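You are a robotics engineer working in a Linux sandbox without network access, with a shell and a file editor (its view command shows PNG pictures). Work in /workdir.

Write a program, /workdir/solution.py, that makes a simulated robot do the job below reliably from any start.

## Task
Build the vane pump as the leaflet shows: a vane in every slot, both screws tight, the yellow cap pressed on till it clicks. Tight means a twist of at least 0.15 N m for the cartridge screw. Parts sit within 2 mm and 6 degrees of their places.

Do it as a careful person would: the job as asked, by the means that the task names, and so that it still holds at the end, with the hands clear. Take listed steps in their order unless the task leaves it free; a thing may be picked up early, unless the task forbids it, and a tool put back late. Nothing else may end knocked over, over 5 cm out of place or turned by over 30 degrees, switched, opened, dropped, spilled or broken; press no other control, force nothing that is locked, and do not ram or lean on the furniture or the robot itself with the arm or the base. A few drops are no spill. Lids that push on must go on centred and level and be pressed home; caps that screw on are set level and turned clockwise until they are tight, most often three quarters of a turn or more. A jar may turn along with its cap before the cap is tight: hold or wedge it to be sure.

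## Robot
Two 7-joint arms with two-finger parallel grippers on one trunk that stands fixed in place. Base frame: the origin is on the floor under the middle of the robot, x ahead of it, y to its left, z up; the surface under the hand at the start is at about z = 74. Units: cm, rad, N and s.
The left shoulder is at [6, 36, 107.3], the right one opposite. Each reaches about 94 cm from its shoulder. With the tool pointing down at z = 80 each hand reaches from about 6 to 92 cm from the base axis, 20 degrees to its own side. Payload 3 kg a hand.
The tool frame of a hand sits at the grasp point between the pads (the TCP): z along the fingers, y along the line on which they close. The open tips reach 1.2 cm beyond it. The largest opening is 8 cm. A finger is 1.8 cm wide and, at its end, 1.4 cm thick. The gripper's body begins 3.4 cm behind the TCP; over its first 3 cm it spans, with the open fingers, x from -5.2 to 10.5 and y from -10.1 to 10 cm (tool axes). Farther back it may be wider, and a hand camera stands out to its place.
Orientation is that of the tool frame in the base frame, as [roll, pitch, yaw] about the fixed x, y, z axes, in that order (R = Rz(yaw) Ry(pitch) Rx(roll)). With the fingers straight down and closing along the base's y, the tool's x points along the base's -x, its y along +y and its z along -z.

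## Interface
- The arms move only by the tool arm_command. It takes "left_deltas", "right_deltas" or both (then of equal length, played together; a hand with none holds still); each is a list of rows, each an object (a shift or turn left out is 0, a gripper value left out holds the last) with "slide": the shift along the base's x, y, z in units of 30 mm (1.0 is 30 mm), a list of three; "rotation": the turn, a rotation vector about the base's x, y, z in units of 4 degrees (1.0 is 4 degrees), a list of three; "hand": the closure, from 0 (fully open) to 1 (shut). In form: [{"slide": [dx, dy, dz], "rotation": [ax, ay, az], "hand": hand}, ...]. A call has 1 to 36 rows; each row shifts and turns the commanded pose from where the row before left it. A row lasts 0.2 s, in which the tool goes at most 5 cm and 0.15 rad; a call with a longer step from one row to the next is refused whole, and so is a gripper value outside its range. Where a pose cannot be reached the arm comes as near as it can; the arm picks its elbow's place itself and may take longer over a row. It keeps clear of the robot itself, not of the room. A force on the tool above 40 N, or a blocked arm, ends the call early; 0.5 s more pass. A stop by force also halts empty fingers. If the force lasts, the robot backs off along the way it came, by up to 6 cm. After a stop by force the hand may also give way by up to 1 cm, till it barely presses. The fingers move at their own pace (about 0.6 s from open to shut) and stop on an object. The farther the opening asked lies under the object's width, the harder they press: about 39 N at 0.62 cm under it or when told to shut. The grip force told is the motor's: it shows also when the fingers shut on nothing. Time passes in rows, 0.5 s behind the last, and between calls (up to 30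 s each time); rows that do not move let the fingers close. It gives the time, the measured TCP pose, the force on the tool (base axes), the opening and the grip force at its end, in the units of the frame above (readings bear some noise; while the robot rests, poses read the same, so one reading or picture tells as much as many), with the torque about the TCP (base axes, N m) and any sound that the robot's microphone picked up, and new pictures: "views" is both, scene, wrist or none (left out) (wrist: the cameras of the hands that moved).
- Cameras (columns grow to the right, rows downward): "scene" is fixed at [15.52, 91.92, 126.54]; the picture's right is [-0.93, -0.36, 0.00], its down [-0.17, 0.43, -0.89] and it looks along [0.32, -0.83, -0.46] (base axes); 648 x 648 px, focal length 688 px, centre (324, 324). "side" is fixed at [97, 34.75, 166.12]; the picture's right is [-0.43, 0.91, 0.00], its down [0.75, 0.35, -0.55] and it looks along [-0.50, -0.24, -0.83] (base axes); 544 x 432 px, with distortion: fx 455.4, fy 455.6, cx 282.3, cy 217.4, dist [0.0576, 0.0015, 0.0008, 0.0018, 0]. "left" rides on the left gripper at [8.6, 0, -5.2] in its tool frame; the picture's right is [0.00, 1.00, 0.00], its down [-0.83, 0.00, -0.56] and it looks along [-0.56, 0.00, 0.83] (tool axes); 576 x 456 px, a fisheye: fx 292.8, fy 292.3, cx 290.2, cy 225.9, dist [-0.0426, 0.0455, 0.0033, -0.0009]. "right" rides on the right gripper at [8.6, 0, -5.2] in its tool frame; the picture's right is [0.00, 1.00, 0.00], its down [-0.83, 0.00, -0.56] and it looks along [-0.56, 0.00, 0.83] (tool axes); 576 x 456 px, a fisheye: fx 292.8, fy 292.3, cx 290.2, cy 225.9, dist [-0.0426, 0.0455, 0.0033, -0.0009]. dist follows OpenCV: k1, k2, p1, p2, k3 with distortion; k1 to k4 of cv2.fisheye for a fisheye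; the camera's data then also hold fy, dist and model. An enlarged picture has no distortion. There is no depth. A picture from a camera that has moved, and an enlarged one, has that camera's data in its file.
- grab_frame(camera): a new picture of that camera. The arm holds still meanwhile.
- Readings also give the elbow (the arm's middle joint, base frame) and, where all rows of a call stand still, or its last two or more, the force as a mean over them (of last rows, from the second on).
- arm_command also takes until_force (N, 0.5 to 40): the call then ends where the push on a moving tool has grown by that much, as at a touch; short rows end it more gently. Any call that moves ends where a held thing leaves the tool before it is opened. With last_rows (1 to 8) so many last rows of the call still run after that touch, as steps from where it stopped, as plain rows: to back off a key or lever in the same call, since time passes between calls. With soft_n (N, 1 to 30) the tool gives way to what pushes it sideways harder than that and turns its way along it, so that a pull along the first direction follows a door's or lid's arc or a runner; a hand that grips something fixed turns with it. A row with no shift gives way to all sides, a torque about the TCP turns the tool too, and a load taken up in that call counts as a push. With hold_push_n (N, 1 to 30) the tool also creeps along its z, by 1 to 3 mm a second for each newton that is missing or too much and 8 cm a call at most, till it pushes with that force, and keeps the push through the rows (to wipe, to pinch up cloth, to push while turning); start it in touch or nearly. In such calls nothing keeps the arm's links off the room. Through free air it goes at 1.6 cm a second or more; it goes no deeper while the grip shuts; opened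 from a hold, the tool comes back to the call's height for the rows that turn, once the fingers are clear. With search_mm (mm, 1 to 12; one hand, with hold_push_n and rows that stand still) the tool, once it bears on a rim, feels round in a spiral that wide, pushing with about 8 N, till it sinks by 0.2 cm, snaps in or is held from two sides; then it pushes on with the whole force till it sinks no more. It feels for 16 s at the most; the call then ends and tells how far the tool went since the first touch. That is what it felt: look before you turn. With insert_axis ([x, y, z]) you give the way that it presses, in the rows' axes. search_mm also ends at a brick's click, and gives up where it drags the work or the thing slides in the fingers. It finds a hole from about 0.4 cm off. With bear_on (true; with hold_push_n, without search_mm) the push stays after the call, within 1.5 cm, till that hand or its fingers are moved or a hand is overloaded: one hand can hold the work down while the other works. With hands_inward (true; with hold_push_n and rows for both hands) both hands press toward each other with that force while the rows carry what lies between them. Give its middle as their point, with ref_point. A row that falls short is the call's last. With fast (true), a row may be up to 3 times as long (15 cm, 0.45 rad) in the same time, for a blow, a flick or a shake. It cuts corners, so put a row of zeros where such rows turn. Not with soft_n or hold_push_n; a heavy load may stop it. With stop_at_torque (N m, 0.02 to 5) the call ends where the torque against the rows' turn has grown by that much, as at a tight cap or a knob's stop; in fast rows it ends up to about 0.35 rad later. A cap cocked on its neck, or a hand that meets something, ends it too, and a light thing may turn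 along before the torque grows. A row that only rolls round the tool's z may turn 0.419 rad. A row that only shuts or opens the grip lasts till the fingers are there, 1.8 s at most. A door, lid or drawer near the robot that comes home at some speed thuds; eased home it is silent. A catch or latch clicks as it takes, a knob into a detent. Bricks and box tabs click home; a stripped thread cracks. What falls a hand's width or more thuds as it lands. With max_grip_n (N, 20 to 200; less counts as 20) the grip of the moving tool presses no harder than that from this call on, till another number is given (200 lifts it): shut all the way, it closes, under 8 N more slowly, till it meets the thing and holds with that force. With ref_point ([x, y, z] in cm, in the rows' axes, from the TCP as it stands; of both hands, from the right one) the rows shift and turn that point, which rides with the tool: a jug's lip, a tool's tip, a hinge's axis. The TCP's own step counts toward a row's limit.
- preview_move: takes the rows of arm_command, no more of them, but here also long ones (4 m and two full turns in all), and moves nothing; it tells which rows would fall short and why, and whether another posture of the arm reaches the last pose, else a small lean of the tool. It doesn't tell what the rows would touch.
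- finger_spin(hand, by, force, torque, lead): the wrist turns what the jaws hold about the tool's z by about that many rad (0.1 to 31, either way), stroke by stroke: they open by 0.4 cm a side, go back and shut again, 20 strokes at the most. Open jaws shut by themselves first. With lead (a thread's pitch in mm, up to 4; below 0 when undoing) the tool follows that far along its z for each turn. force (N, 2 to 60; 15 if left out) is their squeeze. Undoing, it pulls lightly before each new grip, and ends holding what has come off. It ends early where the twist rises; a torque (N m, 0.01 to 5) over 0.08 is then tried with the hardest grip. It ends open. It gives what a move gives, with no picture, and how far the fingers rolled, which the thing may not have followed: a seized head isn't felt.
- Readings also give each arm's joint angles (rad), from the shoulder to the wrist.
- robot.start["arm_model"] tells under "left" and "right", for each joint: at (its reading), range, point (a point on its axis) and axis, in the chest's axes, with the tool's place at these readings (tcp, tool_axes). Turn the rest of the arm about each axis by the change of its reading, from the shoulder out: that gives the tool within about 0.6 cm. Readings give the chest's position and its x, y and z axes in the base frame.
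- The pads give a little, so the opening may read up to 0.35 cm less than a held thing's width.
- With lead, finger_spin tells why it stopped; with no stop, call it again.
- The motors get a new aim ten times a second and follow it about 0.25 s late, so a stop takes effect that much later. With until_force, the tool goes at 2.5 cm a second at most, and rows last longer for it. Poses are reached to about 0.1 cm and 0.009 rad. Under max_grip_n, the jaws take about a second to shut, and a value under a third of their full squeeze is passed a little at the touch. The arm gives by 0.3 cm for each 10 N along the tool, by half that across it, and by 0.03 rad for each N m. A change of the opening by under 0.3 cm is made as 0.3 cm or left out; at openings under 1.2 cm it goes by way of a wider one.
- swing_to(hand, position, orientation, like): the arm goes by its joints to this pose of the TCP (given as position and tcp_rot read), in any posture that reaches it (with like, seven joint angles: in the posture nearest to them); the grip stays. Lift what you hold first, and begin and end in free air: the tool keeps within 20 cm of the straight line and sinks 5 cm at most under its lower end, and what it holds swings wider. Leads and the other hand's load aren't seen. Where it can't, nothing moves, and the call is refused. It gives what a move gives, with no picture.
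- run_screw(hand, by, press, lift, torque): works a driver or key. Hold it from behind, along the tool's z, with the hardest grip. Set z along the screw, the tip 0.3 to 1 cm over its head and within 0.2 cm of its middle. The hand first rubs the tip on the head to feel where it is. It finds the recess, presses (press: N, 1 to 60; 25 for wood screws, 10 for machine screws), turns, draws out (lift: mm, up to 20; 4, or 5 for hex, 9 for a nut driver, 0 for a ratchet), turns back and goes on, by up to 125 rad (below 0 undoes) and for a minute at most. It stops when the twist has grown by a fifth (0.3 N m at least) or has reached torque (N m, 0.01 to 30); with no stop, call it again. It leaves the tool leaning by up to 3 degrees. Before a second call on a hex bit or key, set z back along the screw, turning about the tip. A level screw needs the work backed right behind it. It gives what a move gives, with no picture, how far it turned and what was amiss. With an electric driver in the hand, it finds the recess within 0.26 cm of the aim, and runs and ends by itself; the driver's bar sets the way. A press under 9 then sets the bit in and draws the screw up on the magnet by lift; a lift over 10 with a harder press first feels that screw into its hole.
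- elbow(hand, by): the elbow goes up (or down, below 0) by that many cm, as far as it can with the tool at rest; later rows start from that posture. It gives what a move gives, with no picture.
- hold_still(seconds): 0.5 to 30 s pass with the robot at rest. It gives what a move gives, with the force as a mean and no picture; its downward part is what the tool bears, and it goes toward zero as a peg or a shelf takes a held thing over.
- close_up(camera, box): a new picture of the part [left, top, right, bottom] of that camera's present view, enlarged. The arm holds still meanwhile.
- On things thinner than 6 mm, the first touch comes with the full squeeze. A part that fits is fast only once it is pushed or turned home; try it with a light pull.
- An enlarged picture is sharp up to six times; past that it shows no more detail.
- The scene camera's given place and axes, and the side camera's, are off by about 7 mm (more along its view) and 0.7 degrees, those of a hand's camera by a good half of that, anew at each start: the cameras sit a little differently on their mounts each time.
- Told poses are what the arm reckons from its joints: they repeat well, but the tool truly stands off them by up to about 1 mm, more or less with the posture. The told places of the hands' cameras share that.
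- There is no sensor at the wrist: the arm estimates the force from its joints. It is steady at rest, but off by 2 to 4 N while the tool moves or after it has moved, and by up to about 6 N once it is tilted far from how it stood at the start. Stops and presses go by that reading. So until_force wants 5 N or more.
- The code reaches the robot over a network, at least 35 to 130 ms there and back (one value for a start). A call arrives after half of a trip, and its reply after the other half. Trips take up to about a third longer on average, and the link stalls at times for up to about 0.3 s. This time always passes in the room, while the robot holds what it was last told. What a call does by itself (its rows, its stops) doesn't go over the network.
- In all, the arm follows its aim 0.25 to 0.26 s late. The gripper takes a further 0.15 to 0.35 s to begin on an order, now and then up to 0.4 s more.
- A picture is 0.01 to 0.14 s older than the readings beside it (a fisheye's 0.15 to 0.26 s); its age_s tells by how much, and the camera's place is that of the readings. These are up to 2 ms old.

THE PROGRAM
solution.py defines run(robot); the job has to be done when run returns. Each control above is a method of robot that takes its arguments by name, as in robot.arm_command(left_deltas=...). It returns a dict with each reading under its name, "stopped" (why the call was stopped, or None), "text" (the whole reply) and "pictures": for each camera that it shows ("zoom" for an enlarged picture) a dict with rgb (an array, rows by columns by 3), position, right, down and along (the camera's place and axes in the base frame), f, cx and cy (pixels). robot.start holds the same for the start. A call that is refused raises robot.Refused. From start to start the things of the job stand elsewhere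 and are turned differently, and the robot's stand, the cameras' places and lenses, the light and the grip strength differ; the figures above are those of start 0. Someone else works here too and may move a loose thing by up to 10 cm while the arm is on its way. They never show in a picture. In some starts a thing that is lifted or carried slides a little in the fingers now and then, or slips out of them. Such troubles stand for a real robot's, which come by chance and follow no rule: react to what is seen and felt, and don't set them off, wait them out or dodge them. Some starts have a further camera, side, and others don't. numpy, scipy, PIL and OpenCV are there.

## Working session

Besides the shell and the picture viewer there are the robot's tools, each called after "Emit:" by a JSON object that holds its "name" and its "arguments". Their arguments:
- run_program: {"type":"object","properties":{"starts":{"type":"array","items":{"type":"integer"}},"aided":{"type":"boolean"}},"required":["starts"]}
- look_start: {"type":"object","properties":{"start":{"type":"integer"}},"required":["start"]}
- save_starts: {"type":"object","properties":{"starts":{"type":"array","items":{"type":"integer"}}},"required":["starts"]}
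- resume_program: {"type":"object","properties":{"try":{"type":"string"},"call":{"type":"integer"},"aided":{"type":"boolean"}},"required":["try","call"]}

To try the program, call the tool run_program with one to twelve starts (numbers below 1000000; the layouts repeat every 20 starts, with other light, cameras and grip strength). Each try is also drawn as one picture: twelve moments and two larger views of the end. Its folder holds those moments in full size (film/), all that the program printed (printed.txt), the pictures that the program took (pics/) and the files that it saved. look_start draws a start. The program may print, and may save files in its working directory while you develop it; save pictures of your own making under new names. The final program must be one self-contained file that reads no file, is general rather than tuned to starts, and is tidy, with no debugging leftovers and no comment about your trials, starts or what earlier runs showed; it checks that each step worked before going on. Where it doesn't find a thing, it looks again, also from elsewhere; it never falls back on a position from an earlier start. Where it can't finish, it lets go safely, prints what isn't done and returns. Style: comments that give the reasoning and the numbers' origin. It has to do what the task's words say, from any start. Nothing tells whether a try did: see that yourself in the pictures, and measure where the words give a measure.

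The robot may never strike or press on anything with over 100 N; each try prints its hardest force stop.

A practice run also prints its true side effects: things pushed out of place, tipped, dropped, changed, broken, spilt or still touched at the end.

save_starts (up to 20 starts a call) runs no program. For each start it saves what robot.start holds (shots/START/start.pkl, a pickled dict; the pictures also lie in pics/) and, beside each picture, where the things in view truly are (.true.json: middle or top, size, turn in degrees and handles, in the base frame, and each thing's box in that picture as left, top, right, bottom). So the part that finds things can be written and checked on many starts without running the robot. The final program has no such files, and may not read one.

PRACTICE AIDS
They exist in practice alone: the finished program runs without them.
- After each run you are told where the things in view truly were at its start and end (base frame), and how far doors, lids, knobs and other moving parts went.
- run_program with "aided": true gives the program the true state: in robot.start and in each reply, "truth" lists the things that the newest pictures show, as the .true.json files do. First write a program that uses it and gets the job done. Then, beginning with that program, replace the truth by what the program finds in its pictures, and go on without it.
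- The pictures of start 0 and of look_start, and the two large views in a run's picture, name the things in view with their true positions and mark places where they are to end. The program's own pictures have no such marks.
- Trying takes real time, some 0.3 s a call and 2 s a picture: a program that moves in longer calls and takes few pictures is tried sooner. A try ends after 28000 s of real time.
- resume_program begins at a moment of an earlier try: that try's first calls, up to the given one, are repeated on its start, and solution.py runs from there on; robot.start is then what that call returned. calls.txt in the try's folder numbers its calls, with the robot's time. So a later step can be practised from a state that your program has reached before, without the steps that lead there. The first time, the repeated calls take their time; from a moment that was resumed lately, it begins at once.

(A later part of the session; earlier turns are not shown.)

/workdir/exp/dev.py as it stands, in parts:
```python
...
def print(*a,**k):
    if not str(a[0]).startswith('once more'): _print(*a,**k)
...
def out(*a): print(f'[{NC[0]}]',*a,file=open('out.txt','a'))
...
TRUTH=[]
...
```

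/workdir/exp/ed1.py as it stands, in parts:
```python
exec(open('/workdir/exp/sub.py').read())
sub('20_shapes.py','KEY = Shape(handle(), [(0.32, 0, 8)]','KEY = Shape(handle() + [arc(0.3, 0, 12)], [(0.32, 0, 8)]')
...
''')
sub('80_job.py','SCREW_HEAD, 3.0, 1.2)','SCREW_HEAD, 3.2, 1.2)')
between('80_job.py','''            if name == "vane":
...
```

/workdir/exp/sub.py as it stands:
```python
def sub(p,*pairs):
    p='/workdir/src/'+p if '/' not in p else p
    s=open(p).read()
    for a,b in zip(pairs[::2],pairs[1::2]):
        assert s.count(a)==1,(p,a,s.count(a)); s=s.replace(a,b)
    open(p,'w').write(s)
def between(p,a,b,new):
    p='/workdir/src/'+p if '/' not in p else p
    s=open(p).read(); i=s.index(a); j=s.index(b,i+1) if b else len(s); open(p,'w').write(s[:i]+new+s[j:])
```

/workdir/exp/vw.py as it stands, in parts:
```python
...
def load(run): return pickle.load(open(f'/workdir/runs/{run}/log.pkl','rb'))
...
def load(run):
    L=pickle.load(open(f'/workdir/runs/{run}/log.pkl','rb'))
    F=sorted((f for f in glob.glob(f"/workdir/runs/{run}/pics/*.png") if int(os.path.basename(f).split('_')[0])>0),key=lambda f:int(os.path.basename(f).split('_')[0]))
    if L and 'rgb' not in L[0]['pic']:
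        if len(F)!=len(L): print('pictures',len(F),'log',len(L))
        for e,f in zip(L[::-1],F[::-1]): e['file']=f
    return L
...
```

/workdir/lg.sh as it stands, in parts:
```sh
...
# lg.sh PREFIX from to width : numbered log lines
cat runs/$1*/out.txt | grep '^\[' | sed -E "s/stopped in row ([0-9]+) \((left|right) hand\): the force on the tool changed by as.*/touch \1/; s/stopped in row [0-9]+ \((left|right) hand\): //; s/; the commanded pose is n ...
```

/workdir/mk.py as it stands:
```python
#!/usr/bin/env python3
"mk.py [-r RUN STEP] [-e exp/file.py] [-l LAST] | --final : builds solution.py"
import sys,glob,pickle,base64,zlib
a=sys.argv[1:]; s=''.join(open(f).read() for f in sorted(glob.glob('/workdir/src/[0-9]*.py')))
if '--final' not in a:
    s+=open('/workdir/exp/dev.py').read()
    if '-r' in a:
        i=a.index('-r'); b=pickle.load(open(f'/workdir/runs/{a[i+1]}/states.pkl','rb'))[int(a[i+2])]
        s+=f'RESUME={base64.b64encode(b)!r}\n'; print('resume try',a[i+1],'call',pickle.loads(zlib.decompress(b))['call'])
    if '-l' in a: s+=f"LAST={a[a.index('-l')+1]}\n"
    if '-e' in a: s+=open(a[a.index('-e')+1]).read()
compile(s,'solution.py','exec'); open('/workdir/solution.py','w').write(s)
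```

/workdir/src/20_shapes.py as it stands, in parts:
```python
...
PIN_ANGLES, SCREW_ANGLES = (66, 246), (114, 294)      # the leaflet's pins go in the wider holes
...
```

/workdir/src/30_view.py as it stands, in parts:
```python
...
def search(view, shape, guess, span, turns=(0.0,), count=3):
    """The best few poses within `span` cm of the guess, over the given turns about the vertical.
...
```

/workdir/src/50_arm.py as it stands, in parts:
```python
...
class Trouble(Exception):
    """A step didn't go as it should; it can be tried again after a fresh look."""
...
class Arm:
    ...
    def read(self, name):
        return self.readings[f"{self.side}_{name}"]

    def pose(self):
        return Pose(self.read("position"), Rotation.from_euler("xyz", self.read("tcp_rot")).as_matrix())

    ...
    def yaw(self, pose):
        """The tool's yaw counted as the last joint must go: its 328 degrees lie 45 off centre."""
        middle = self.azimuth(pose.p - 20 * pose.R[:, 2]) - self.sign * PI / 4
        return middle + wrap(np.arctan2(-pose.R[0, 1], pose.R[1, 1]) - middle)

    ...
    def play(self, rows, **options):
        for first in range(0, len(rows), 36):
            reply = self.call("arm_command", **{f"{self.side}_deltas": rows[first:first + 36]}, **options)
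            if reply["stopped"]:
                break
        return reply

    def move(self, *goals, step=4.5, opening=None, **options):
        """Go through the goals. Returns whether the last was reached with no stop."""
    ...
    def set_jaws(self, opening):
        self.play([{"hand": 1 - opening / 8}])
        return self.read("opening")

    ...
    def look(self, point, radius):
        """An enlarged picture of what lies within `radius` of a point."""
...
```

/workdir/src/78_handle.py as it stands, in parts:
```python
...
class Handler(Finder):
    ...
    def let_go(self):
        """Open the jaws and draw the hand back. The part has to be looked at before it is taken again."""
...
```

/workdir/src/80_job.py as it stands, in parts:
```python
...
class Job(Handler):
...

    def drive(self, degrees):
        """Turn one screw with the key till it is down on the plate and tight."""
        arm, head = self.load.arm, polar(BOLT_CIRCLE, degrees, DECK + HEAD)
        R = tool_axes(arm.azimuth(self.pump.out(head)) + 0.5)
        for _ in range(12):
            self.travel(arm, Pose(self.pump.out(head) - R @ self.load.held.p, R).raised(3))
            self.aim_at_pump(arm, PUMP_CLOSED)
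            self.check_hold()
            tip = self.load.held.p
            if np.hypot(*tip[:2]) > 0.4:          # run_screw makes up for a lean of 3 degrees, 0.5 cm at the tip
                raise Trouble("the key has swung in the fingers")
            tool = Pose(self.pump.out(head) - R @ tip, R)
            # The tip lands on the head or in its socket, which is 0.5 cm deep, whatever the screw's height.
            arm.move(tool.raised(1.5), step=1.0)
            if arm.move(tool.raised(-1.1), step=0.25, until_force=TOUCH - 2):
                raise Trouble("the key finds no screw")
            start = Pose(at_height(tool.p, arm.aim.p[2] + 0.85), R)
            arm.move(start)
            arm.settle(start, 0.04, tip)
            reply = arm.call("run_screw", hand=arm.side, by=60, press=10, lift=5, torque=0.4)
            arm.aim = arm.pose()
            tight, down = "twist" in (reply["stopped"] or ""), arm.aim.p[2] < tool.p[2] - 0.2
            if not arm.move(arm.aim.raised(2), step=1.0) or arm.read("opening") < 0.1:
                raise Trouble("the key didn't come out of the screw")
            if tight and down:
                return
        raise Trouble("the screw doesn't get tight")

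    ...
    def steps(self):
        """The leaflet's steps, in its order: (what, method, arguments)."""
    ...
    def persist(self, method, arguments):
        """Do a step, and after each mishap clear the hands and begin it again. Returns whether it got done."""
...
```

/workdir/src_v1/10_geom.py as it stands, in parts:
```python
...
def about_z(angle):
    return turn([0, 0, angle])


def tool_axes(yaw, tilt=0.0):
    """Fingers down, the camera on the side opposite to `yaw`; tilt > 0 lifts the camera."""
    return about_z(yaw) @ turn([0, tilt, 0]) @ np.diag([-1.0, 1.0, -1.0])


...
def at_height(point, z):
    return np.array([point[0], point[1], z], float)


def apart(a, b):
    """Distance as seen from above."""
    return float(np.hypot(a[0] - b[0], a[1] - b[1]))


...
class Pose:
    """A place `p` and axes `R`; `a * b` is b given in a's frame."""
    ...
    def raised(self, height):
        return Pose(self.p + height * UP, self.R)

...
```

```bash
cd /workdir; grep -h -A1 "run_.*STOP" runs/03[36]_start*/out.txt | python3 -c "
import sys,re
L=[l for l in sys.stdin if not l.startswith('--')]
import collections
for a,b in zip(L[::2],L[1::2]):
    m=re.search(r'r=\[ *(-?\d+) +(-?\d+) +(-?\d+)\] F=(\[.*?\]) Tz=(\S+) o=(\S+) g=(\S+) STOP (.{0,22}).*turned: ([\d.]+)',a)
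    tz=re.search(r'Tz=(\S+)',b)
    print(m.group(1),m.group(2),m.group(5),m.group(6),m.group(7)[:2],m.group(8)[4:9],m.group(9)[:4],'S' if 'STOP' in b else '',end=' | ')
"; echo; grep -h "run_" runs/03[36]_start*/out.txt | grep -o "STOP[^>]*" | sort | uniq -c;  grep -h "run_" runs/03[36]_start*/out.txt | grep -o ">>.*" | sed 's/turned: [-0-9.]*//' | sort | uniq -c
```

```text
1 -12 -0.02 1.56 34 twist 4.17  | 28 0 -0.15 1.56 33 twist 7.92  | 2 -31 0.09 1.56 33 twist 0.08  | 0 -35 -0.07 1.56 33 twist 0.08  | 0 -8 0.11 1.56 42 twist 6.30  | 8 -6 0.13 1.56 43 twist 1.37  | 16 -4 0.02 1.56 43 twist 1.03  | 30 -11 0.12 1.56 42 twist 0.08  | 5 -5 0.03 1.57 33 twist 0.34  | 29 -23 -0.01 1.57 33 twist 2.30  | 10 -11 0.05 1.57 33 twist 0.08  | 19 -38 0.05 1.57 33 twist 0.08  | -1 0 0.04 1.56 41 twist 2.09  | 17 -12 -0.02 1.56 41 twist 1.95  | 15 5 -0.08 1.56 41 twist 0.0  | -2 11 -0.07 1.56 41 twist 0.36  | 0 -11 -0.02 1.56 36 twist 0.33  | 19 -15 -0.05 1.56 36 twist 1.95  | 22 -38 -0.4 1.56 36 twist 0.08  | 38 -32 -0.19 1.56 35 twist 0.08  | -2 -6 0.07 1.56 37 twist 7.43  | 9 -12 -0.02 1.56 37 twist 1.69  | 7 -13 -0.08 1.56 37 twist 0.08  | 12 -13 0.14 1.56 37 twist 0.08  | -8 -1 -0.05 1.56 44 twist 2.14  | -11 1 -0.11 1.56 44 bit h 0.0  | -5 11 -0.36 1.56 44 twist 8.44  | -1 2 -0.17 1.56 44 twist 0.08  | 1 9 -0.26 1.56 43 twist 0.08  | -7 -28 -0.04 1.56 24 twist 0.34  | -2 -3 -0.15 1.56 23 twist 1.13  | 4 -13 0.03 1.56 23 twist 0.08  | 7 0 -0.03 1.56 24 twist 0.08  | 10 -20 0.14 1.58 26 twist 2.39  | 5 -8 -0.03 1.58 26 twist 0.61  | 13 -14 -0.17 1.58 25 twist 0.08  | -14 -1 -0.09 1.58 25 twist 0.0  | 19 -2 0.1 1.58 20 grip  2.54  | 23 17 0.06 1.58 21 grip  0.92  | -6 3 0.14 1.58 21 grip  0.08  | 46 7 0.06 1.58 20 grip  0.08  | 9 -5 -0.13 1.55 40 twist 8.76  | 6 -19 0.17 1.55 40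 twist 4.66  | 1 25 -0.09 1.55 39 twist 0.08  | 3 -2 -0.11 1.55 40 twist 0.07  | 3 -10 0.0 1.58 25 twist 6.47  | 15 -19 0.08 1.58 26 twist 0.33  | 22 -30 -0.03 1.58 25 twist 0.08  | 20 -34 0.03 1.58 26 twist 0.08  | 0 -7 -0.1 1.56 39 bit h 2.63  | 5 -8 -0.06 1.56 39 twist 0.87  | 12 -2 0.0 1.56 39 twist 0.47  | 4 -3 0.05 1.56 39 twist 0.36  | 0 23 0.02 1.56 39 twist 0.62  | -10 -1 -0.05 1.56 22 grip  6.03  | -9 7 0.04 1.56 21 grip  0.34  | -22 13 0.35 1.56 22 grip  0.08 S | -22 6 0.2 1.6 22 grip  0.08 S | 3 -1 0.3 1.6 21 grip  0.36  | -6 3 -0.12 1.56 35 twist 11.4  | 2 -1 0.17 1.56 35 twist 0.89  | -2 -7 -0.09 1.56 35 twist 0.08  | 1 -7 0.0 1.56 35 twist 0.08  | -1 -5 -0.02 1.56 43 twist 2.32  | -3 -17 -0.02 1.56 43 twist 4.34  | 8 -20 -0.04 1.56 43 twist 0.08  | 13 -21 -0.04 1.56 42 twist 0.08  | -12 2 -0.03 1.58 24 twist 2.11  | -22 -3 0.04 1.58 24 twist 6.05  | -10 10 -0.08 1.58 23 twist 0.07  | -17 14 -0.07 1.56 24 twist 0.08  | 31 10 -0.15 1.47 40 bit h 0.0  | 10 -8 0.02 1.56 40 twist 1.55  | 22 -1 -0.01 1.56 40 twist 6.65  | -7 -9 -0.33 1.56 40 twist 0.0  | 22 -33 0.03 1.56 41 twist 0.08  | 6 -34 -0.07 1.58 22 grip  0.33  | -5 -7 -0.17 1.58 22 grip  4.53  | 1 8 -0.03 1.58 22 grip  0.08  | -5 -1 -0.05 1.58 21 grip  0.08  | -1 2 -0.13 1.55 42 twist 0.34  | 12 3 -0.14 1.55 43 twist 4.97  | 17 20 -0.2 1.55 42 twist 0.08  | 16 -7 -0.08 1.55 42 twist 0.08  | 2 0 -0.11 1.56 42 bit h 0.0  | -3 -7 0.09 1.56 42 twist 7.85  | -12 -21 -0.07 1.56 42 twist 0.34  | -9 17 -0.16 1.56 42 twist 0.0  | -3 -33 -0.17 1.56 43 twist 0.08  | -23 -9 0.11 1.55 39 twist 0.33  | -11 -26 0.07 1.55 40 twist 0.34  | 7 -40 -0.06 1.55 39 twist 0.08  | 0 -36 -0.13 1.55 40 twist 0.08  | -6 -5 0.09 1.56 42 twist 10.3  | 16 -2 -0.03 1.56 43 twist 0.31  | -3 -12 0.03 1.56 42 twist 0.08  | 0 -21 0.13 1.56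 43 twist 0.08  | -4 -25 0.1 1.56 29 twist 11.5  | -15 -31 0.08 1.52 28 twist 1.08  | 20 -41 0.06 1.52 28 twist 0.08  | 2 -10 0.1 1.56 29 twist 0.08  | 
      4 STOP the bit has found no recess 
     13 STOP the grip bears no more twist 
     84 STOP the twist has grown 
    246 >>['']
```

```bash
cd /workdir; awk -F'[][]' '$2>=846 && $2<=868 || $2>=912 && $2<=918' runs/036_start47/out.txt | grep -v guess | sed -e 's/ e=\[[^]]*\]//' -e 's/stopped in row/row/' -e 's/(right hand): the force on the tool//' | cut -c1-190 | head -50; awk -F'[][]' '$2>=220 && $2<=226 || $2>=548 && $2<=551' runs/036_start47/out.txt | grep -v guess | sed -e 's/stopped in row/row/' -e 's/(.* hand): the force on the tool//' | cut -c1-220
```

```text
[846]  locate#846 KEY_IN_HOLE [ 42.72 -24.04  74.6 ] y0.4 l0.0 d=[-0.05  0.06  0.  ] q=0.80
[846]  found key exactly racked [ 42.77 -24.1   74.6 ] y0.0 l0.0
[846]  take key exactly right cost 0.1 yaw 0.00 tilt 0.00 w 1.57
[847]    r arm_ n5  t=1641.1 p=[ 42.69 -24.01  90.31] r=[-2 -2 -3] F=[-0.6, 0.4, 0.0] Tz=-0.11 o=2.75 g=0.1
[849]  locate#849 KEY_IN_HOLE [ 42.69 -24.08  74.6 ] y-0.1 l0.0 d=[-0.08  0.02  0.  ] q=0.72
[850]    r arm_ n1  t=1643.1 p=[ 42.57 -23.99  87.42] r=[-2  0  1] F=[-0.8, 0.3, 1.5] Tz=-0.01 o=2.75 g=0.0
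[851]    r arm_ n7 {'until_force': 8} t=1645.1 p=[ 42.59 -24.07  83.87] r=[-2 -2 -1] F=[-0.6, 0.7, 0.5] Tz=0.09 o=2.75 g=0.0
[852]    r arm_ n1  t=1645.8 p=[ 42.74 -24.06  83.89] r=[-2 -2 -1] F=[-1.1, 0.6, 0.7] Tz=-0.02 o=2.75 g=0.1
[853]    r arm_ n1  t=1647.0 p=[ 42.74 -24.06  83.88] r=[-2 -2 -1] F=[-1.0, 0.7, 0.6] Tz=-0.01 o=1.56 g=22.1
[855]  height#855 KEY_IN_HOLE rise=0.00 q=0.70
[856]    r arm_ n4 {'until_force': 25} t=1650.3 p=[ 42.67 -24.05  87.89] r=[-2 -2 -1] F=[1.0, 0.3, -1.2] Tz=-0.2 o=1.56 g=22.2
[857]    r arm_ n12  t=1653.3 p=[41.77  8.78 93.68] r=[-2 -1 -5] F=[-0.1, 0.1, -0.4] Tz=0.0 o=1.56 g=21.7
[859]  locate#859 PUMP_CLOSED [45.02 10.21 73.86] y88.3 l0.1 d=[-0.03  0.05 -0.14] q=0.85
[860]  key hold True [-0.34  0.09  9.28] 0.036
[861]    r arm_ n2  t=1655.7 p=[41.7   8.49 92.14] r=[-3 -3 -7] F=[-0.4, 1.0, -0.5] Tz=0.14 o=1.56 g=22.3
[862]    r arm_ n11 {'until_force': 6} t=1658.0 p=[41.68  8.52 90.55] r=[-2 -1 -7] F=[0.0, -0.1, 2.3] Tz=0.0 o=1.56 g=22.0 STOP row 9  changed by as much as was asked; the commanded pose now
[863]    r arm_ n1  t=1658.8 p=[41.78  8.41 91.4 ] r=[-2 -2  1] F=[-0.7, 0.1, -1.3] Tz=-0.15 o=1.56 g=21.9
[864]    r arm_ n1  t=1659.5 p=[41.68  8.51 91.37] r=[-3 -2  1] F=[-0.3, 0.2, -0.8] Tz=-0.21 o=1.56 g=22.1
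[865]    r run_ n0 {'hand': 'right', 'by': 60, 'press': 10, 'lift': 5, 'torque': 0.4} t=1679.2 p=[41.63  8.72 90.18] r=[ -22    6 -501] F=[-1.0, 0.6, 1.3] Tz=0.2 o=1.6 g=22.0 STOP the grip b
[866]    r arm_ n2  t=1680.4 p=[41.48  8.67 90.88] r=[-3  6  0] F=[-2.4, 0.1, -4.7] Tz=0.09 o=1.56 g=21.8 STOP row 2  passed its limit at 40 N (the readings are from after the stop); the com
[866] TROUBLE the key didn't come out of the screw
[867]    r arm_ n1  t=1681.2 p=[41.48  8.67 90.89] r=[ 2  0 -1] F=[-2.1, 0.7, -4.2] Tz=0.09 o=1.56 g=22.2
[867]  set_down [ 43.01 -23.99  74.6 ] y0.0 l0.0 tilt 0.04
[868]    r arm_ n12  t=1682.4 p=[41.4   8.61 91.89] r=[ 15  -7 901] F=[0.7, 0.3, -1.4] Tz=0.02 o=1.56 g=22.4 STOP row 2  passed its limit at 40 N (the readings are from after the stop); the 
[868] TROUBLE row 2  passed its limit at 40 N (the readings are from after the stop); the commanded pose is now the measured one
[912]    r arm_ n1  t=1734.7 p=[41.43  9.01 91.48] r=[-2 -6 -1] F=[0.4, 0.1, -1.8] Tz=-0.06 o=1.56 g=22.7
[913]    r arm_ n1  t=1735.4 p=[41.41  8.96 91.44] r=[-2  6 -1] F=[1.1, 0.2, -1.9] Tz=0.01 o=1.56 g=21.6
[914]    r run_ n0 {'hand': 'right', 'by': 60, 'press': 10, 'lift': 5, 'torque': 0.4} t=1755.2 p=[41.35  8.88 90.18] r=[   3   -1 -571] F=[1.0, -0.2, 0.5] Tz=0.3 o=1.6 g=21.8 STOP the grip b
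[915]    r arm_ n2  t=1756.1 p=[41.23  8.87 91.31] r=[-4  1 -6] F=[0.5, 1.7, -24.8] Tz=0.06 o=1.56 g=22.3
[915] TROUBLE the key didn't come out of the screw
[916]    r arm_ n1  t=1756.9 p=[41.38  8.87 91.46] r=[ 4 -2  1] F=[0.2, 1.4, -25.0] Tz=-0.04 o=1.56 g=22.4
[916]  set_down [ 43.01 -23.99  74.6 ] y0.0 l0.0 tilt 0.01
[917]    r arm_ n12  t=1758.3 p=[42.87  5.1  94.9 ] r=[  6 -12 733] F=[0.9, 1.2, 0.1] Tz=-0.08 o=0.0 g=17.0 STOP row 3 (right hand): the held thing left the tool; the commanded pose is now t
[917] TROUBLE row 3 (right hand): the held thing left the tool; the commanded pose is now the measured one
[918]    r arm_ n1  t=1759.1 p=[42.85  5.12 94.88] r=[-1  1  0] F=[0.8, 0.9, 0.4] Tz=-0.03 o=0.0 g=17.1
[220]    l arm_ n7 {'until_force': 8} t=314.0 p=[45.1  12.11 82.29] e=[ 0.03 -0.05  1.22] r=[ 0 -1  4] F=[-0.7, 2.2, 1.6] Tz=0.05 o=0.34 g=21.9 STOP row 4  changed by as much as was asked; the commanded pose now lies on 
[221]    l arm_ n5 {'until_force': 16} t=315.3 p=[45.11 12.11 82.28] e=[ 0.04 -0.05  1.21] r=[ 2  1 -5] F=[-1.3, 0.6, 2.6] Tz=-0.05 o=0.34 g=21.5 STOP row 4  changed by as much as was asked; the commanded pose now lies o
[222]    l arm_ n1  t=316.0 p=[45.04 12.18 82.45] e=[-0.03  0.02 -0.03] r=[ 2 -1  4] F=[-1.4, 1.4, 0.6] Tz=0.01 o=0.34 g=21.3
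[223]    l arm_ n3 {'hold_push_n': 10, 'search_mm': 4, 'insert_axis': [0, 0, -1]} t=320.1 p=[45.13 12.12 81.02] e=[ 0.06 -0.04 -1.46] r=[4 2 4] F=[-1.4, -0.5, 1.7] Tz=0.03 o=0.34 g=22.2 STOP row 3  passed its limit at 40
[224]    l arm_ n1  t=320.8 p=[45.14 12.11 81.01] e=[ 0.01  0.07 -0.01] r=[2 2 0] F=[-3.3, 1.6, 2.1] Tz=0.02 o=0.34 g=22.1
[225]    l arm_ n1  t=322.0 p=[45.18 12.03 81.  ] e=[ 0.05 -0.01 -0.02] r=[2 0 0] F=[-1.9, 1.3, 0.9] Tz=-0.07 o=1.22 g=0.2
[226]    l arm_ n5  t=323.6 p=[45.15 12.02 87.01] e=[ 0.02  0.   -0.01] r=[2 0 2] F=[-1.4, 1.0, -1.0] Tz=-0.15 o=1.22 g=0.0
[548]    l arm_ n6 {'until_force': 8} t=750.3 p=[34.38 18.88 75.74] e=[ 0.04  0.01 -0.04] r=[ 6  2 -6] F=[-0.5, -0.4, 0.6] Tz=0.03 o=5.88 g=0.0
[549]    l arm_ n1  t=751.1 p=[34.33 18.86 75.73] e=[-0.01 -0.01 -0.05] r=[-3 -5  4] F=[-1.1, 0.8, -0.3] Tz=0.01 o=5.88 g=0.1
[550]    l arm_ n9 {'until_force': 6} t=752.7 p=[34.35 18.79 75.25] e=[ 0.01 -0.08  0.67] r=[-3 -4  4] F=[-1.7, 0.3, 2.0] Tz=0.05 o=5.88 g=0.1 STOP row 6  passed its limit at 40 N (the readings are from after the stop); 
[551]    l arm_ n1  t=753.5 p=[34.35 18.82 75.37] e=[-0.    0.03  0.05] r=[0 0 0] F=[-2.6, -0.3, 1.9] Tz=0.07 o=5.88 g=0.0
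```

```bash
cd /workdir; for r in runs/03[3-6]_start*; do echo -n "${r#runs/}:$(grep -o ' g=[0-9.]*' $r/out.txt | cut -d= -f2 | awk '$1>5' | sort -n | awk '{a[NR]=$1}END{print a[int(NR/2)]}') "; done; echo; grep -h " arm_ " runs/036_start*/out.txt | grep -v STOP | grep -o "Tz=[-0-9.]*" | cut -d= -f2 | python3 -c "
import sys,numpy as np
x=np.array([float(l) for l in sys.stdin]); print(len(x),x.mean(),x.std(),np.percentile(x,[.1,1,99,99.9]))"; for s in 52 72; do grep -E "key hold|TROUBLE|run_" runs/036_start$s/out.txt | sed -e "s/{'hand.*0.4}//" -e 's/ e=\[[^]]*\]//' -e 's/ F=.*g=[0-9.]*//'| cut -c1-130 | head -32; done
```

```text
033_start34:34.0 033_start35:43.0 033_start36:32.9 033_start37:41.0 033_start38:36.0 033_start39:37.0 033_start40:44.0 033_start41:24.0 033_start42:26.0 033_start43:21.0 033_start44:40.0 033_start45:26.0 034_start21:25.6 034_start26:42.0 034_start27:26.9 034_start28:19.0 034_start32:28.7 034_start38:28.1 035_start21:26.0 035_start26:41.9 035_start27:27.0 035_start28:23.9 035_start32:35.9 035_start38:28.0 036_start46:39.0 036_start47:21.8 036_start48:35.9 036_start49:42.9 036_start50:24.0 036_start51:41.0 036_start52:21.9 036_start53:43.0 036_start54:43.0 036_start61:39.9 036_start68:43.0 036_start72:29.0 
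6503 -0.020958019375672765 0.1180255131962146 [-0.47    -0.3      0.26     0.37498]
[611]  key hold True [0.02 0.05 9.34] 0.005
[615]    r run_ n0  t=920.2 p=[62.4   2.25 91.74] r=[   -3   -11 -2316] >>['turned: 10.542']
[620]  key hold True [0.06 0.03 9.35] 0.002
[624]    r run_ n0  t=1001.4 p=[62.42  2.28 91.37] r=[    3   -12 -2509] >>['turned: 1.414']
[629]  key hold True [0.12 0.03 9.34] -0.004
[635]    r run_ n0  t=1063.0 p=[62.35  2.17 91.43] r=[    0   -27 -2358] >>['turned: 9.844']
[640]  key hold True [0.19 0.02 9.34] -0.008
[645]    r run_ n0  t=1126.7 p=[62.25  2.25 91.29] r=[   -2   -39 -2389] >>['turned: 5.952']
[650]  key hold True [0.25 0.03 9.34] -0.013
[654]    r run_ n0  t=1154.5 p=[62.58  2.34 90.32] r=[    6   -34 -1754] STOP the grip bears no more twist >>['turned: 0.332']
[659]  key hold True [0.32 0.03 9.34] -0.02
[663]    r run_ n0  t=1225.8 p=[56.66  6.45 91.84] r=[    5   -48 -2128] >>['turned: 6.301']
[668]  key hold True [0.36 0.04 9.33] -0.023
[676]    r run_ n0  t=1287.2 p=[56.76  6.58 91.57] r=[   -5   -64 -2400] >>['turned: 10.018']
[681]  key hold True [0.42 0.04 9.32] -0.026
[681] TROUBLE the key has swung in the fingers
[685]  key hold True [0.41 0.04 9.3 ] -0.023
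[712]  key hold True [-0.14  0.01  9.31] 0.012
[716]    r run_ n0  t=1397.3 p=[56.72  6.41 91.38] r=[    1    25 -2417] >>['turned: 4.224']
[721]  key hold True [-0.1   0.03  9.3 ] 0.009
[726]    r run_ n0  t=1456.4 p=[56.77  6.63 90.25] r=[  -5   -7 1713] STOP the grip bears no more twist >>['turned: 4.538']
[731]  key hold True [-0.11  0.01  9.29] 0.013
[735]    r run_ n0  t=1484.3 p=[62.48  2.34 90.23] r=[   1    8 -791] STOP the grip bears no more twist >>['turned: 0.087']
[740]  key hold True [-0.1  -0.01  9.27] 0.009
[744]    r run_ n0  t=1510.5 p=[56.75  6.62 90.21] r=[  -5   -1 -531] STOP the grip bears no more twist >>['turned: 0.087']
[748]  key hold True [-0.29 -0.02  9.26] 0.03
[475] TROUBLE stopped in row 9 (right hand): the held thing left the tool; the commanded pose is now the measured one
[529] TROUBLE the screw didn't come up
[646]  key hold True [ 0.05 -0.01  9.42] 0.0
[650]    r run_ n0  t=975.5 p=[62.4   2.28 91.7 ] r=[    3    -9 -1967] >>['turned: 2.112']
[655]  key hold True [0.07 0.02 9.42] -0.002
[660]    r run_ n0  t=1046.3 p=[62.34  2.3  91.82] r=[    0   -17 -2008] >>['turned: 8.622']
[665]  key hold True [0.11 0.03 9.43] -0.005
[673]    r run_ n0  t=1110.3 p=[62.42  2.24 91.31] r=[   -5   -18 -2515] >>['turned: 2.461']
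[678]  key hold True [0.14 0.04 9.42] -0.008
[683]    r run_ n0  t=1178.6 p=[62.45  2.28 90.4 ] r=[   -4   -25 -1840] STOP the twist has grown >>['turned: 11.572']
[688]  key hold True [0.17 0.03 9.77] -0.01
[694]    r run_ n0  t=1250.7 p=[56.5   6.48 92.13] r=[    0   -36 -2028] >>['turned: 9.495']
[699]  key hold True [0.22 0.07 9.75] -0.011
[707]    r run_ n0  t=1312.7 p=[56.46  6.49 92.14] r=[   -8   -30 -2473] >>['turned: 8.971']
[712]  key hold True [ 0.17  0.1  10.02] 0.014
[717]    r run_ n0  t=1382.2 p=[56.6   6.49 92.03] r=[  -16   -24 -2551] >>['turned: 4.398']
[722]  key hold True [ 0.2  0.1 10. ] 0.014
[727]    r run_ n0  t=1427.7 p=[56.71  6.42 90.94] r=[  -15   -31 -2450] STOP the twist has grown >>['turned: 1.082']
[732]  key hold True [0.35 0.14 9.98] -0.001
[738]    r run_ n0  t=1461.1 p=[62.44  2.3  90.95] r=[  20  -41 -900] STOP the twist has grown >>['turned: 0.087']
[743]  key hold True [0.43 0.09 9.97] -0.011
[743] TROUBLE the key has swung in the fingers
[747]  key hold True [0.41 0.08 9.96] -0.009
[774]  key hold True [ 0.05 -0.01  9.26] -0.0
[778]    r run_ n0  t=1526.1 p=[56.66  6.61 90.22] r=[   2  -10 -441] STOP the twist has grown >>['turned: 0.087']
[782]  key hold True [0.06 0.   9.25] -0.0
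```

```bash
cd /workdir; python3 - <<'E'
exec(open('/workdir/exp/sub.py').read())
sub('80_job.py',
'''            if not arm.move(arm.aim.raised(2), step=1.0) or arm.read("opening") < 0.1:
                raise Trouble("the key didn't come out of the screw")
''','''            self.draw_out(arm)
''',
'''    def drive(self, degrees):''','''    def draw_out(self, arm):
        pass

    def drive(self, degrees):''')
E
cat > exp/stuck.py <<'E'
MODE=[0]
def draw_out(job,arm):
    start=arm.aim; tip=job.load.held.p
    def lift(tag):
        ok=arm.move(arm.aim.raised(1.5),step=0.25,until_force=12)
        out('LIFT',tag,'free' if ok else 'STUCK',arm.pose().p-start.p,arm.read('ft_force'),arm.read('ft_torque'))
        if not ok: arm.move(Pose(at_height(arm.aim.p,start.p[2]),arm.aim.R))
        return ok
    out('AFTER',job.readings['stopped'],arm.read('ft_force'),arm.read('ft_torque'),arm.read('opening'))
    if MODE[0]%3!=2 and lift('plain'): return
    for back in (0.05,0.1,-0.03):
        arm.move(Pose(start.p,about_z(back)@start.R))
        if lift(f'back {back}'): return
    R=tool_axes(arm.yaw(start)+.04); arm.move(Pose(start.out(tip)-R@tip,R))
    if lift('level'): return
    arm.play([{}]*5,soft_n=2); arm.aim=arm.pose()
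    if lift('soft'): return
    arm.set_jaws(2.1); arm.set_jaws(0)
    if lift('regrip'): return
    job.let_go(); raise Trouble('stuck')
Job.draw_out=draw_out
def EXPERIMENT(job):
    st=job.steps()
    for i in (0,1,2,3,15,17):
        out('=== step',i,job.readings['time_s'])
        if not job.persist(*st[i][1:]): return
    job.to_tighten=[SCREW_ANGLES[0]]*13
    d=Job.drive
    def drive(j,deg): d(j,deg); MODE[0]+=1
    Job.drive=drive
    job.persist(job.tighten,())
    out('=== END',job.readings['time_s'])
E
./mk.py -e exp/stuck.py
```

```text
(no output)
```

Emit:
{"name": "run_program", "arguments": {"starts": [47,43,52], "aided": true}}

```text
start 47: the program ran to its end; ended at 1259 s after 638 calls; force stops 0; side effects: none; picture: runs/037_start47/film.png
truly, at the start (base frame, cm): vane pump body middle [45.0, 10.0, 77.9], turned -90.0 degrees; locating pin middle [32.0, -8.4, 76.5], turned -90.0 degrees; locating pin middle [32.0, -12.8, 76.5], turned -90.0 degrees; cam ring middle [44.5, -6.1, 75.1], turned -39.0 degrees; slotted rotor middle [55.7, 29.9, 75.1], turned 112.0 degrees; vane middle [33.0, 27.6, 75.6], turned -90.0 degrees; vane middle [33.0, 31.8, 75.6], turned -90.0 degrees; vane middle [33.0, 36.0, 75.6], turned -90.0 degrees; vane middle [33.0, 40.2, 75.6], turned -90.0 degrees; vane middle [33.0, 44.4, 75.6], turned -90.0 degrees; vane middle [42.0, 27.6, 75.6], turned -90.0 degrees; vane middle [42.0, 31.8, 75.6], turned -90.0 degrees; vane middle [42.0, 36.0, 75.6], turned -90.0 degrees; vane middle [42.0, 40.2, 75.6], turned -90.0 degrees; vane middle [42.0, 44.4, 75.6], turned -90.0 degrees; pressure plate middle [57.8, 11.6, 75.1], turned 42.0 degrees
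truly, at the end (base frame, cm): vane pump body middle [45.0, 10.1, 77.9], turned -91.0 degrees; locating pin middle [41.7, 11.6, 78.4], turned -126.0 degrees; locating pin middle [48.2, 8.6, 78.4], turned -102.0 degrees; cam ring middle [44.9, 10.1, 78.7], turned -91.0 degrees; slotted rotor middle [55.7, 29.9, 75.1], turned 112.0 degrees; vane middle [33.0, 27.6, 75.6], turned -90.0 degrees; vane middle [33.0, 31.8, 75.6], turned -90.0 degrees; vane middle [33.0, 36.0, 75.6], turned -90.0 degrees; vane middle [33.0, 40.2, 75.6], turned -90.0 degrees; vane middle [33.0, 44.4, 75.6], turned -90.0 degrees; vane middle [42.0, 27.6, 75.6], turned -90.0 degrees; vane middle [42.0, 31.8, 75.6], turned -90.0 degrees; vane middle [42.0, 36.0, 75.6], turned -90.0 degrees; vane middle [42.0, 40.2, 75.6], turned -90.0 degrees; vane middle [42.0, 44.4, 75.6], turned -90.0 degrees; pressure plate middle [45.0, 10.1, 80.9], turned 89.0 degrees

start 43: the program ran to its end; ended at 1054 s after 488 calls; force stops 0; side effects: none; picture: runs/037_start43/film.png
truly, at the start (base frame, cm): vane pump body middle [38.1, 1.6, 77.9], turned -20.0 degrees; locating pin middle [32.0, -18.4, 76.5], turned -90.0 degrees; locating pin middle [32.0, -22.8, 76.5], turned -90.0 degrees; cam ring middle [58.5, -33.7, 75.1], turned -153.0 degrees; slotted rotor middle [54.0, 15.0, 75.1], turned -4.0 degrees; vane middle [33.0, 17.6, 75.6], turned -90.0 degrees; vane middle [33.0, 21.8, 75.6], turned -90.0 degrees; vane middle [33.0, 26.0, 75.6], turned -90.0 degrees; vane middle [33.0, 30.2, 75.6], turned -90.0 degrees; vane middle [33.0, 34.4, 75.6], turned -90.0 degrees; vane middle [42.0, 17.6, 75.6], turned -90.0 degrees; vane middle [42.0, 21.8, 75.6], turned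 -90.0 degrees; vane middle [42.0, 26.0, 75.6], turned -90.0 degrees; vane middle [42.0, 30.2, 75.6], turned -90.0 degrees; vane middle [42.0, 34.4, 75.6], turned -90.0 degrees; pressure plate middle [56.1, -15.7, 75.1], turned -110.0 degrees
truly, at the end (base frame, cm): vane pump body middle [37.8, 1.3, 77.9], turned -26.0 degrees; locating pin middle [35.1, -1.1, 78.4], turned -77.0 degrees; locating pin middle [40.5, 3.6, 78.4], turned -80.0 degrees; cam ring middle [37.8, 1.3, 78.7], turned -26.0 degrees; slotted rotor middle [54.0, 15.0, 75.1], turned -4.0 degrees; vane middle [33.0, 17.6, 75.6], turned -90.0 degrees; vane middle [33.0, 21.8, 75.6], turned -90.0 degrees; vane middle [33.0, 26.0, 75.6], turned -90.0 degrees; vane middle [33.0, 30.2, 75.6], turned -90.0 degrees; vane middle [33.0, 34.4, 75.6], turned -90.0 degrees; vane middle [42.0, 17.6, 75.6], turned -90.0 degrees; vane middle [42.0, 21.8, 75.6], turned -90.0 degrees; vane middle [42.0, 26.0, 75.6], turned -90.0 degrees; vane middle [42.0, 30.2, 75.6], turned -90.0 degrees; vane middle [42.0, 34.4, 75.6], turned -90.0 degrees; pressure plate middle [37.8, 1.2, 80.9], turned -26.0 degrees

start 52: the program ran to its end; ended at 1075 s after 527 calls; force stops 0; side effects: none; picture: runs/037_start52/film.png
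truly, at the start (base frame, cm): vane pump body middle [59.6, 4.5, 77.9], turned -151.0 degrees; locating pin middle [57.0, -18.4, 76.5], turned -90.0 degrees; locating pin middle [57.0, -22.8, 76.5], turned -90.0 degrees; cam ring middle [67.0, -12.9, 75.1], turned -6.0 degrees; slotted rotor middle [78.1, 1.5, 75.1], turned 73.0 degrees; vane middle [58.0, 17.6, 75.6], turned -90.0 degrees; vane middle [58.0, 21.8, 75.6], turned -90.0 degrees; vane middle [58.0, 26.0, 75.6], turned -90.0 degrees; vane middle [58.0, 30.2, 75.6], turned -90.0 degrees; vane middle [58.0, 34.4, 75.6], turned -90.0 degrees; vane middle [67.0, 17.6, 75.6], turned -90.0 degrees; vane middle [67.0, 21.8, 75.6], turned -90.0 degrees; vane middle [67.0, 26.0, 75.6], turned -90.0 degrees; vane middle [67.0, 30.2, 75.6], turned -90.0 degrees; vane middle [67.0, 34.4, 75.6], turned -90.0 degrees; pressure plate middle [80.5, -18.5, 75.1], turned -44.0 degrees
truly, at the end (base frame, cm): vane pump body middle [59.5, 4.2, 77.9], turned -155.0 degrees; locating pin middle [59.5, 0.7, 78.4], turned -72.0 degrees; locating pin middle [59.4, 7.8, 78.4], turned -58.0 degrees; cam ring middle [59.5, 4.3, 78.7], turned 25.0 degrees; slotted rotor middle [78.1, 1.5, 75.1], turned 73.0 degrees; vane middle [58.0, 17.6, 75.6], turned -90.0 degrees; vane middle [58.0, 21.8, 75.6], turned -90.0 degrees; vane middle [58.0, 26.0, 75.6], turned -90.0 degrees; vane middle [58.0, 30.2, 75.6], turned -90.0 degrees; vane middle [58.0, 34.4, 75.6], turned -90.0 degrees; vane middle [67.0, 17.6, 75.6], turned -90.0 degrees; vane middle [67.0, 21.8, 75.6], turned -90.0 degrees; vane middle [67.0, 26.0, 75.6], turned -90.0 degrees; vane middle [67.0, 30.2, 75.6], turned -90.0 degrees; vane middle [67.0, 34.4,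 75.6], turned -90.0 degrees; pressure plate middle [59.4, 4.3, 80.9], turned 25.0 degrees
```

```bash
cd /workdir; for s in 47 43 52; do echo "## $s"; grep -E "AFTER|LIFT|TROUBLE|PUMP_CLOSED|CRASH" runs/037_start$s/out.txt | python3 -c "
import sys,re
y=''
for l in sys.stdin:
    if 'PUMP_CLOSED' in l: y=re.search(r' y(\S+)',l).group(1); continue
    if 'AFTER' in l:
        m=re.search(r'AFTER (.*?) \[.*?\] \[(.*?)\] (\S+)',l); print(); print('y',y,m.group(1)[4:14],'T',m.group(2),m.group(3),end=' | ')
    elif 'LIFT' in l: print(re.search(r'LIFT (.*?) \[',l).group(1),end='; ')
    else: print(l.strip()[:80],end='; ')
"; echo; done
```

```text
## 47
[213] TROUBLE the screw didn't come up; [295] TROUBLE stopped in row 6 (right hand): the held thing left the tool; the c; 
y 89.8  T -0.25, -0.18, -0.06 1.56 | plain free; 
y 89.7  T 0.05, -0.16, -0.12 1.56 | plain free; 
y 89.8 grip bears T -0.2, 0.03, -0.09 1.56 | plain free; 
y 89.7 grip bears T -0.29, -0.15, 0.03 1.56 | plain STUCK; back 0.05 free; 
y 89.7 grip bears T -0.07, -0.21, 0.24 1.56 | back 0.05 free; 
y 89.7 grip bears T -0.04, -0.12, 0.27 1.56 | plain STUCK; back 0.05 free; 
y 89.7 grip bears T -0.1, 0.02, 0.41 1.6 | plain STUCK; back 0.05 STUCK; back 0.1 free; 
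y 89.7 grip bears T -0.06, -0.05, 0.42 1.6 | back 0.05 STUCK; back 0.1 free; 
y 89.6 grip bears T -0.11, -0.11, 0.39 1.6 | plain STUCK; back 0.05 STUCK; back 0.1 free; 
y 89.7 grip bears T -0.27, -0.09, 0.44 1.56 | plain STUCK; back 0.05 free; 
y 89.1 grip bears T -0.23, -0.22, 0.32 1.63 | back 0.05 STUCK; back 0.1 free; 
y 89.2 grip bears T -0.1, -0.12, 0.23 1.6 | plain STUCK; back 0.05 STUCK; back 0.1 free; 
y 89.1 grip bears T -0.3, -0.25, 0.16 1.63 | plain STUCK; back 0.05 STUCK; back 0.1 free; 
y 89.1 grip bears T -0.21, -0.22, 0.25 1.63 | back 0.05 STUCK; back 0.1 free; 
y 89.1 grip bears T -0.54, 0.02, 0.15 1.6 | plain STUCK; back 0.05 free; 
## 43

y 159.8 bit has fo T 0.12, 0.14, 0.04 1.58 | plain free; 
y 159.7  T 0.13, 0.05, -0.04 1.58 | plain free; 
y 159.7  T 0.0, 0.22, -0.09 1.58 | plain free; 
y 159.9  T 0.05, 0.09, -0.15 1.58 | plain free; 
y 159.8 grip bears T 0.18, 0.05, 0.16 1.58 | plain free; 
y 159.8 grip bears T 0.14, -0.09, 0.08 1.58 | plain free; 
y 159.9 grip bears T 0.17, 0.04, 0.14 1.58 | back 0.05 free; 
y 159.8 grip bears T 0.21, 0.02, 0.39 1.58 | plain STUCK; back 0.05 free; 
y 159.8 grip bears T 0.04, 0.31, 0.36 1.61 | plain STUCK; back 0.05 free; 
y 158.6 grip bears T -0.07, 0.22, 0.4 1.58 | back 0.05 free; 
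y 158.8 grip bears T 0.22, -0.05, 0.36 1.61 | plain STUCK; back 0.05 free; 
y 158.1 grip bears T 0.38, 0.18, 0.41 1.61 | plain STUCK; back 0.05 free; 
y 157.0 grip bears T 0.06, 0.32, 0.42 1.61 | back 0.05 free; 
y 157.6 grip bears T 0.24, 0.11, 0.32 1.58 | plain STUCK; back 0.05 free; 
y 156.2 grip bears T 0.16, 0.01, 0.27 1.61 | plain STUCK; back 0.05 free; 
y 155.3 grip bears T 0.02, 0.03, 0.41 1.61 | back 0.05 STUCK; back 0.1 free; 
y 155.3 grip bears T 0.23, -0.04, 0.39 1.61 | plain STUCK; back 0.05 free; 
## 52

y -150.6  T 0.11, -0.1, -0.17 1.58 | plain free; 
y -150.6  T -0.03, -0.03, -0.04 1.58 | plain free; 
y -150.5 bit has fo T 0.11, -0.06, -0.06 1.57 | plain free; 
y -150.5  T 0.12, -0.25, -0.22 1.58 | plain free; 
y -150.6 grip bears T 0.04, -0.06, -0.11 1.58 | plain free; 
y -150.6 grip bears T -0.23, -0.17, -0.11 1.58 | plain free; 
y -150.6 grip bears T 0.13, -0.09, 0.02 1.58 | back 0.05 free; 
y -150.5 grip bears T -0.02, -0.07, 0.18 1.58 | plain STUCK; back 0.05 free; 
y -151.1 grip bears T 0.11, -0.09, 0.23 1.58 | plain STUCK; back 0.05 free; 
y -151.9 grip bears T -0.04, -0.02, 0.02 1.61 | back 0.05 free; 
y -151.9 grip bears T 0.1, -0.07, 0.23 1.58 | plain STUCK; back 0.05 free; [401] TROUBLE the key has swung in the fingers; 
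y -152.7 grip bears T 0.27, 0.05, 0.17 1.58 | plain STUCK; back 0.05 free; 
y -152.9 grip bears T 0.08, -0.04, 0.19 1.58 | back 0.05 free; 
y -152.9 grip bears T 0.1, 0.22, 0.26 1.58 | plain STUCK; back 0.05 free; 
y -153.3 grip bears T 0.18, 0.11, 0.18 1.6 | plain STUCK; back 0.05 free; 
y -153.7 grip bears T 0.07, 0.07, 0.25 1.6 | back 0.05 free; 
y -153.7 grip bears T 0.03, 0.03, 0.33 1.58 | plain STUCK; back 0.05 free; 
```

```bash
cd /workdir
f=$(ls shots/0/pics/*.true.json | head -1); python3 - <<E
import json
d=json.load(open("$f")); t=d['things'] if isinstance(d,dict) else d
print(len(t)); print([x for x in t if 'screw' in x['name'] or 'body' in x['name']])
E
grep -h TRUTH runs/035_start28/out.txt | head -1 | cut -c1-200; grep -E "run_" runs/037_start52/out.txt | grep -o "r=\[[^]]*\]\|turned.*" | paste - - | head -20 | tr '\n' ' '
```

```text
16
[{'name': 'vane pump body', 'centre': [47.1, 15.4, 77.9], 'size': [15.6, 9.8, 7.8], 'yaw': 96.0, 'tilt': 0, 'foot_top_z': [74.0, 81.8], 'box': [80, 112, 190, 205]}]
r=[    2    -5 -2345]	turned: 10.193'] r=[   -6   -11 -2383]	turned: 9.163'] r=[  5 -10 540]	turned: 0.0'] r=[  -12    -4 -1914]	turned: 4.555'] r=[  14  -14 -774]	turned: 3.438'] r=[  -1  -17 -910]	turned: 0.087'] r=[  17    2 1082]	turned: 0.087'] r=[    8   -23 -1042]	turned: 0.087'] r=[   18   -25 -1076]	turned: 0.087'] r=[ 16 -11 -64]	turned: 0.0'] r=[ 10 -12 -60]	turned: 0.0'] r=[-19 -11 -54]	turned: 0.0'] r=[-24   1 -59]	turned: 0.0'] r=[-23  -3 -67]	turned: 0.0'] r=[-19  -3 -89]	turned: 0.0'] r=[-22   0 -91]	turned: 0.0'] r=[-14   0 -91]	turned: 0.0'] 
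```

```bash
cd /workdir; python3 - <<'E'
exec(open('/workdir/exp/sub.py').read())
sub('80_job.py',
'''    def draw_out(self, arm):
        pass
''','''    def draw_out(self, arm):
        """Lift the key out of the screw. A twist that is left on it can wedge it so firmly that the pump
        would come along. Then it is turned back by as much as arm and pads have given, 0.1 rad at most."""
        start = arm.aim
        for back in (0, 0.05, 0.1, 0.03):
            arm.move(Pose(start.p, about_z(back) @ start.R))
            if arm.move(arm.aim.raised(1.5), step=0.25, until_force=12):
                return
            if arm.read("opening") < 0.1:
                break
        self.let_go()
        raise Trouble("the key didn't come out of the screw")
''')
E
cat > exp/hold.py <<'E'
GO={}
_do=Job.draw_out
def truth_of(job,arm):
    h=(arm.pose()*job.load.held).p; arm.rested=True; arm.look(h,2)
    s=[t for t in TRUTH if 'screw' in t['name']]; b=[t for t in TRUTH if 'body' in t['name']]
    s=min(s,key=lambda t:apart(t['centre'],h)) if s else None
    return (s and (s['yaw'],s['centre'][2],s['tilt'])),b and b[0]['yaw']
def draw_out(job,arm):
    deg=job.to_tighten[0]; st=job.readings['stopped'] or ''
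    out('AFTER',deg,st[:20],arm.read('ft_torque')[2],arm.read('opening'),truth_of(job,arm))
    if 'twist' in st:
        GO[deg]=GO.get(deg,0)+1
        if GO[deg]==(1 if deg==SCREW_ANGLES[0] else 2):
            start=arm.aim; o0=arm.read('opening'); y0=arm.yaw(arm.pose()); hi=0
            for k in range(1,45):
                arm.move(Pose(start.p,about_z(-0.012*k)@start.R)); T=arm.read('ft_torque')[2]
                out('STAIR',k,round(1000*(y0-arm.yaw(arm.pose()))),T,arm.read('opening'),truth_of(job,arm))
                hi+=T>.6
                if arm.read('opening')>o0+.07 or hi>2: break
            arm.move(Pose(start.p,about_z(-0.012*k+.06)@start.R))
    _do(job,arm)
Job.draw_out=draw_out
def EXPERIMENT(job):
    st=job.steps()
    for i in (0,1,2,3,15,17,18):
        out('=== step',i,job.readings['time_s'])
        if not job.persist(*st[i][1:]): return
    job.to_tighten=[SCREW_ANGLES[0],SCREW_ANGLES[1],SCREW_ANGLES[1]]
    job.persist(job.tighten,())
    out('=== END',job.readings['time_s'])
E
./mk.py -e exp/hold.py
```

```text
(no output)
```

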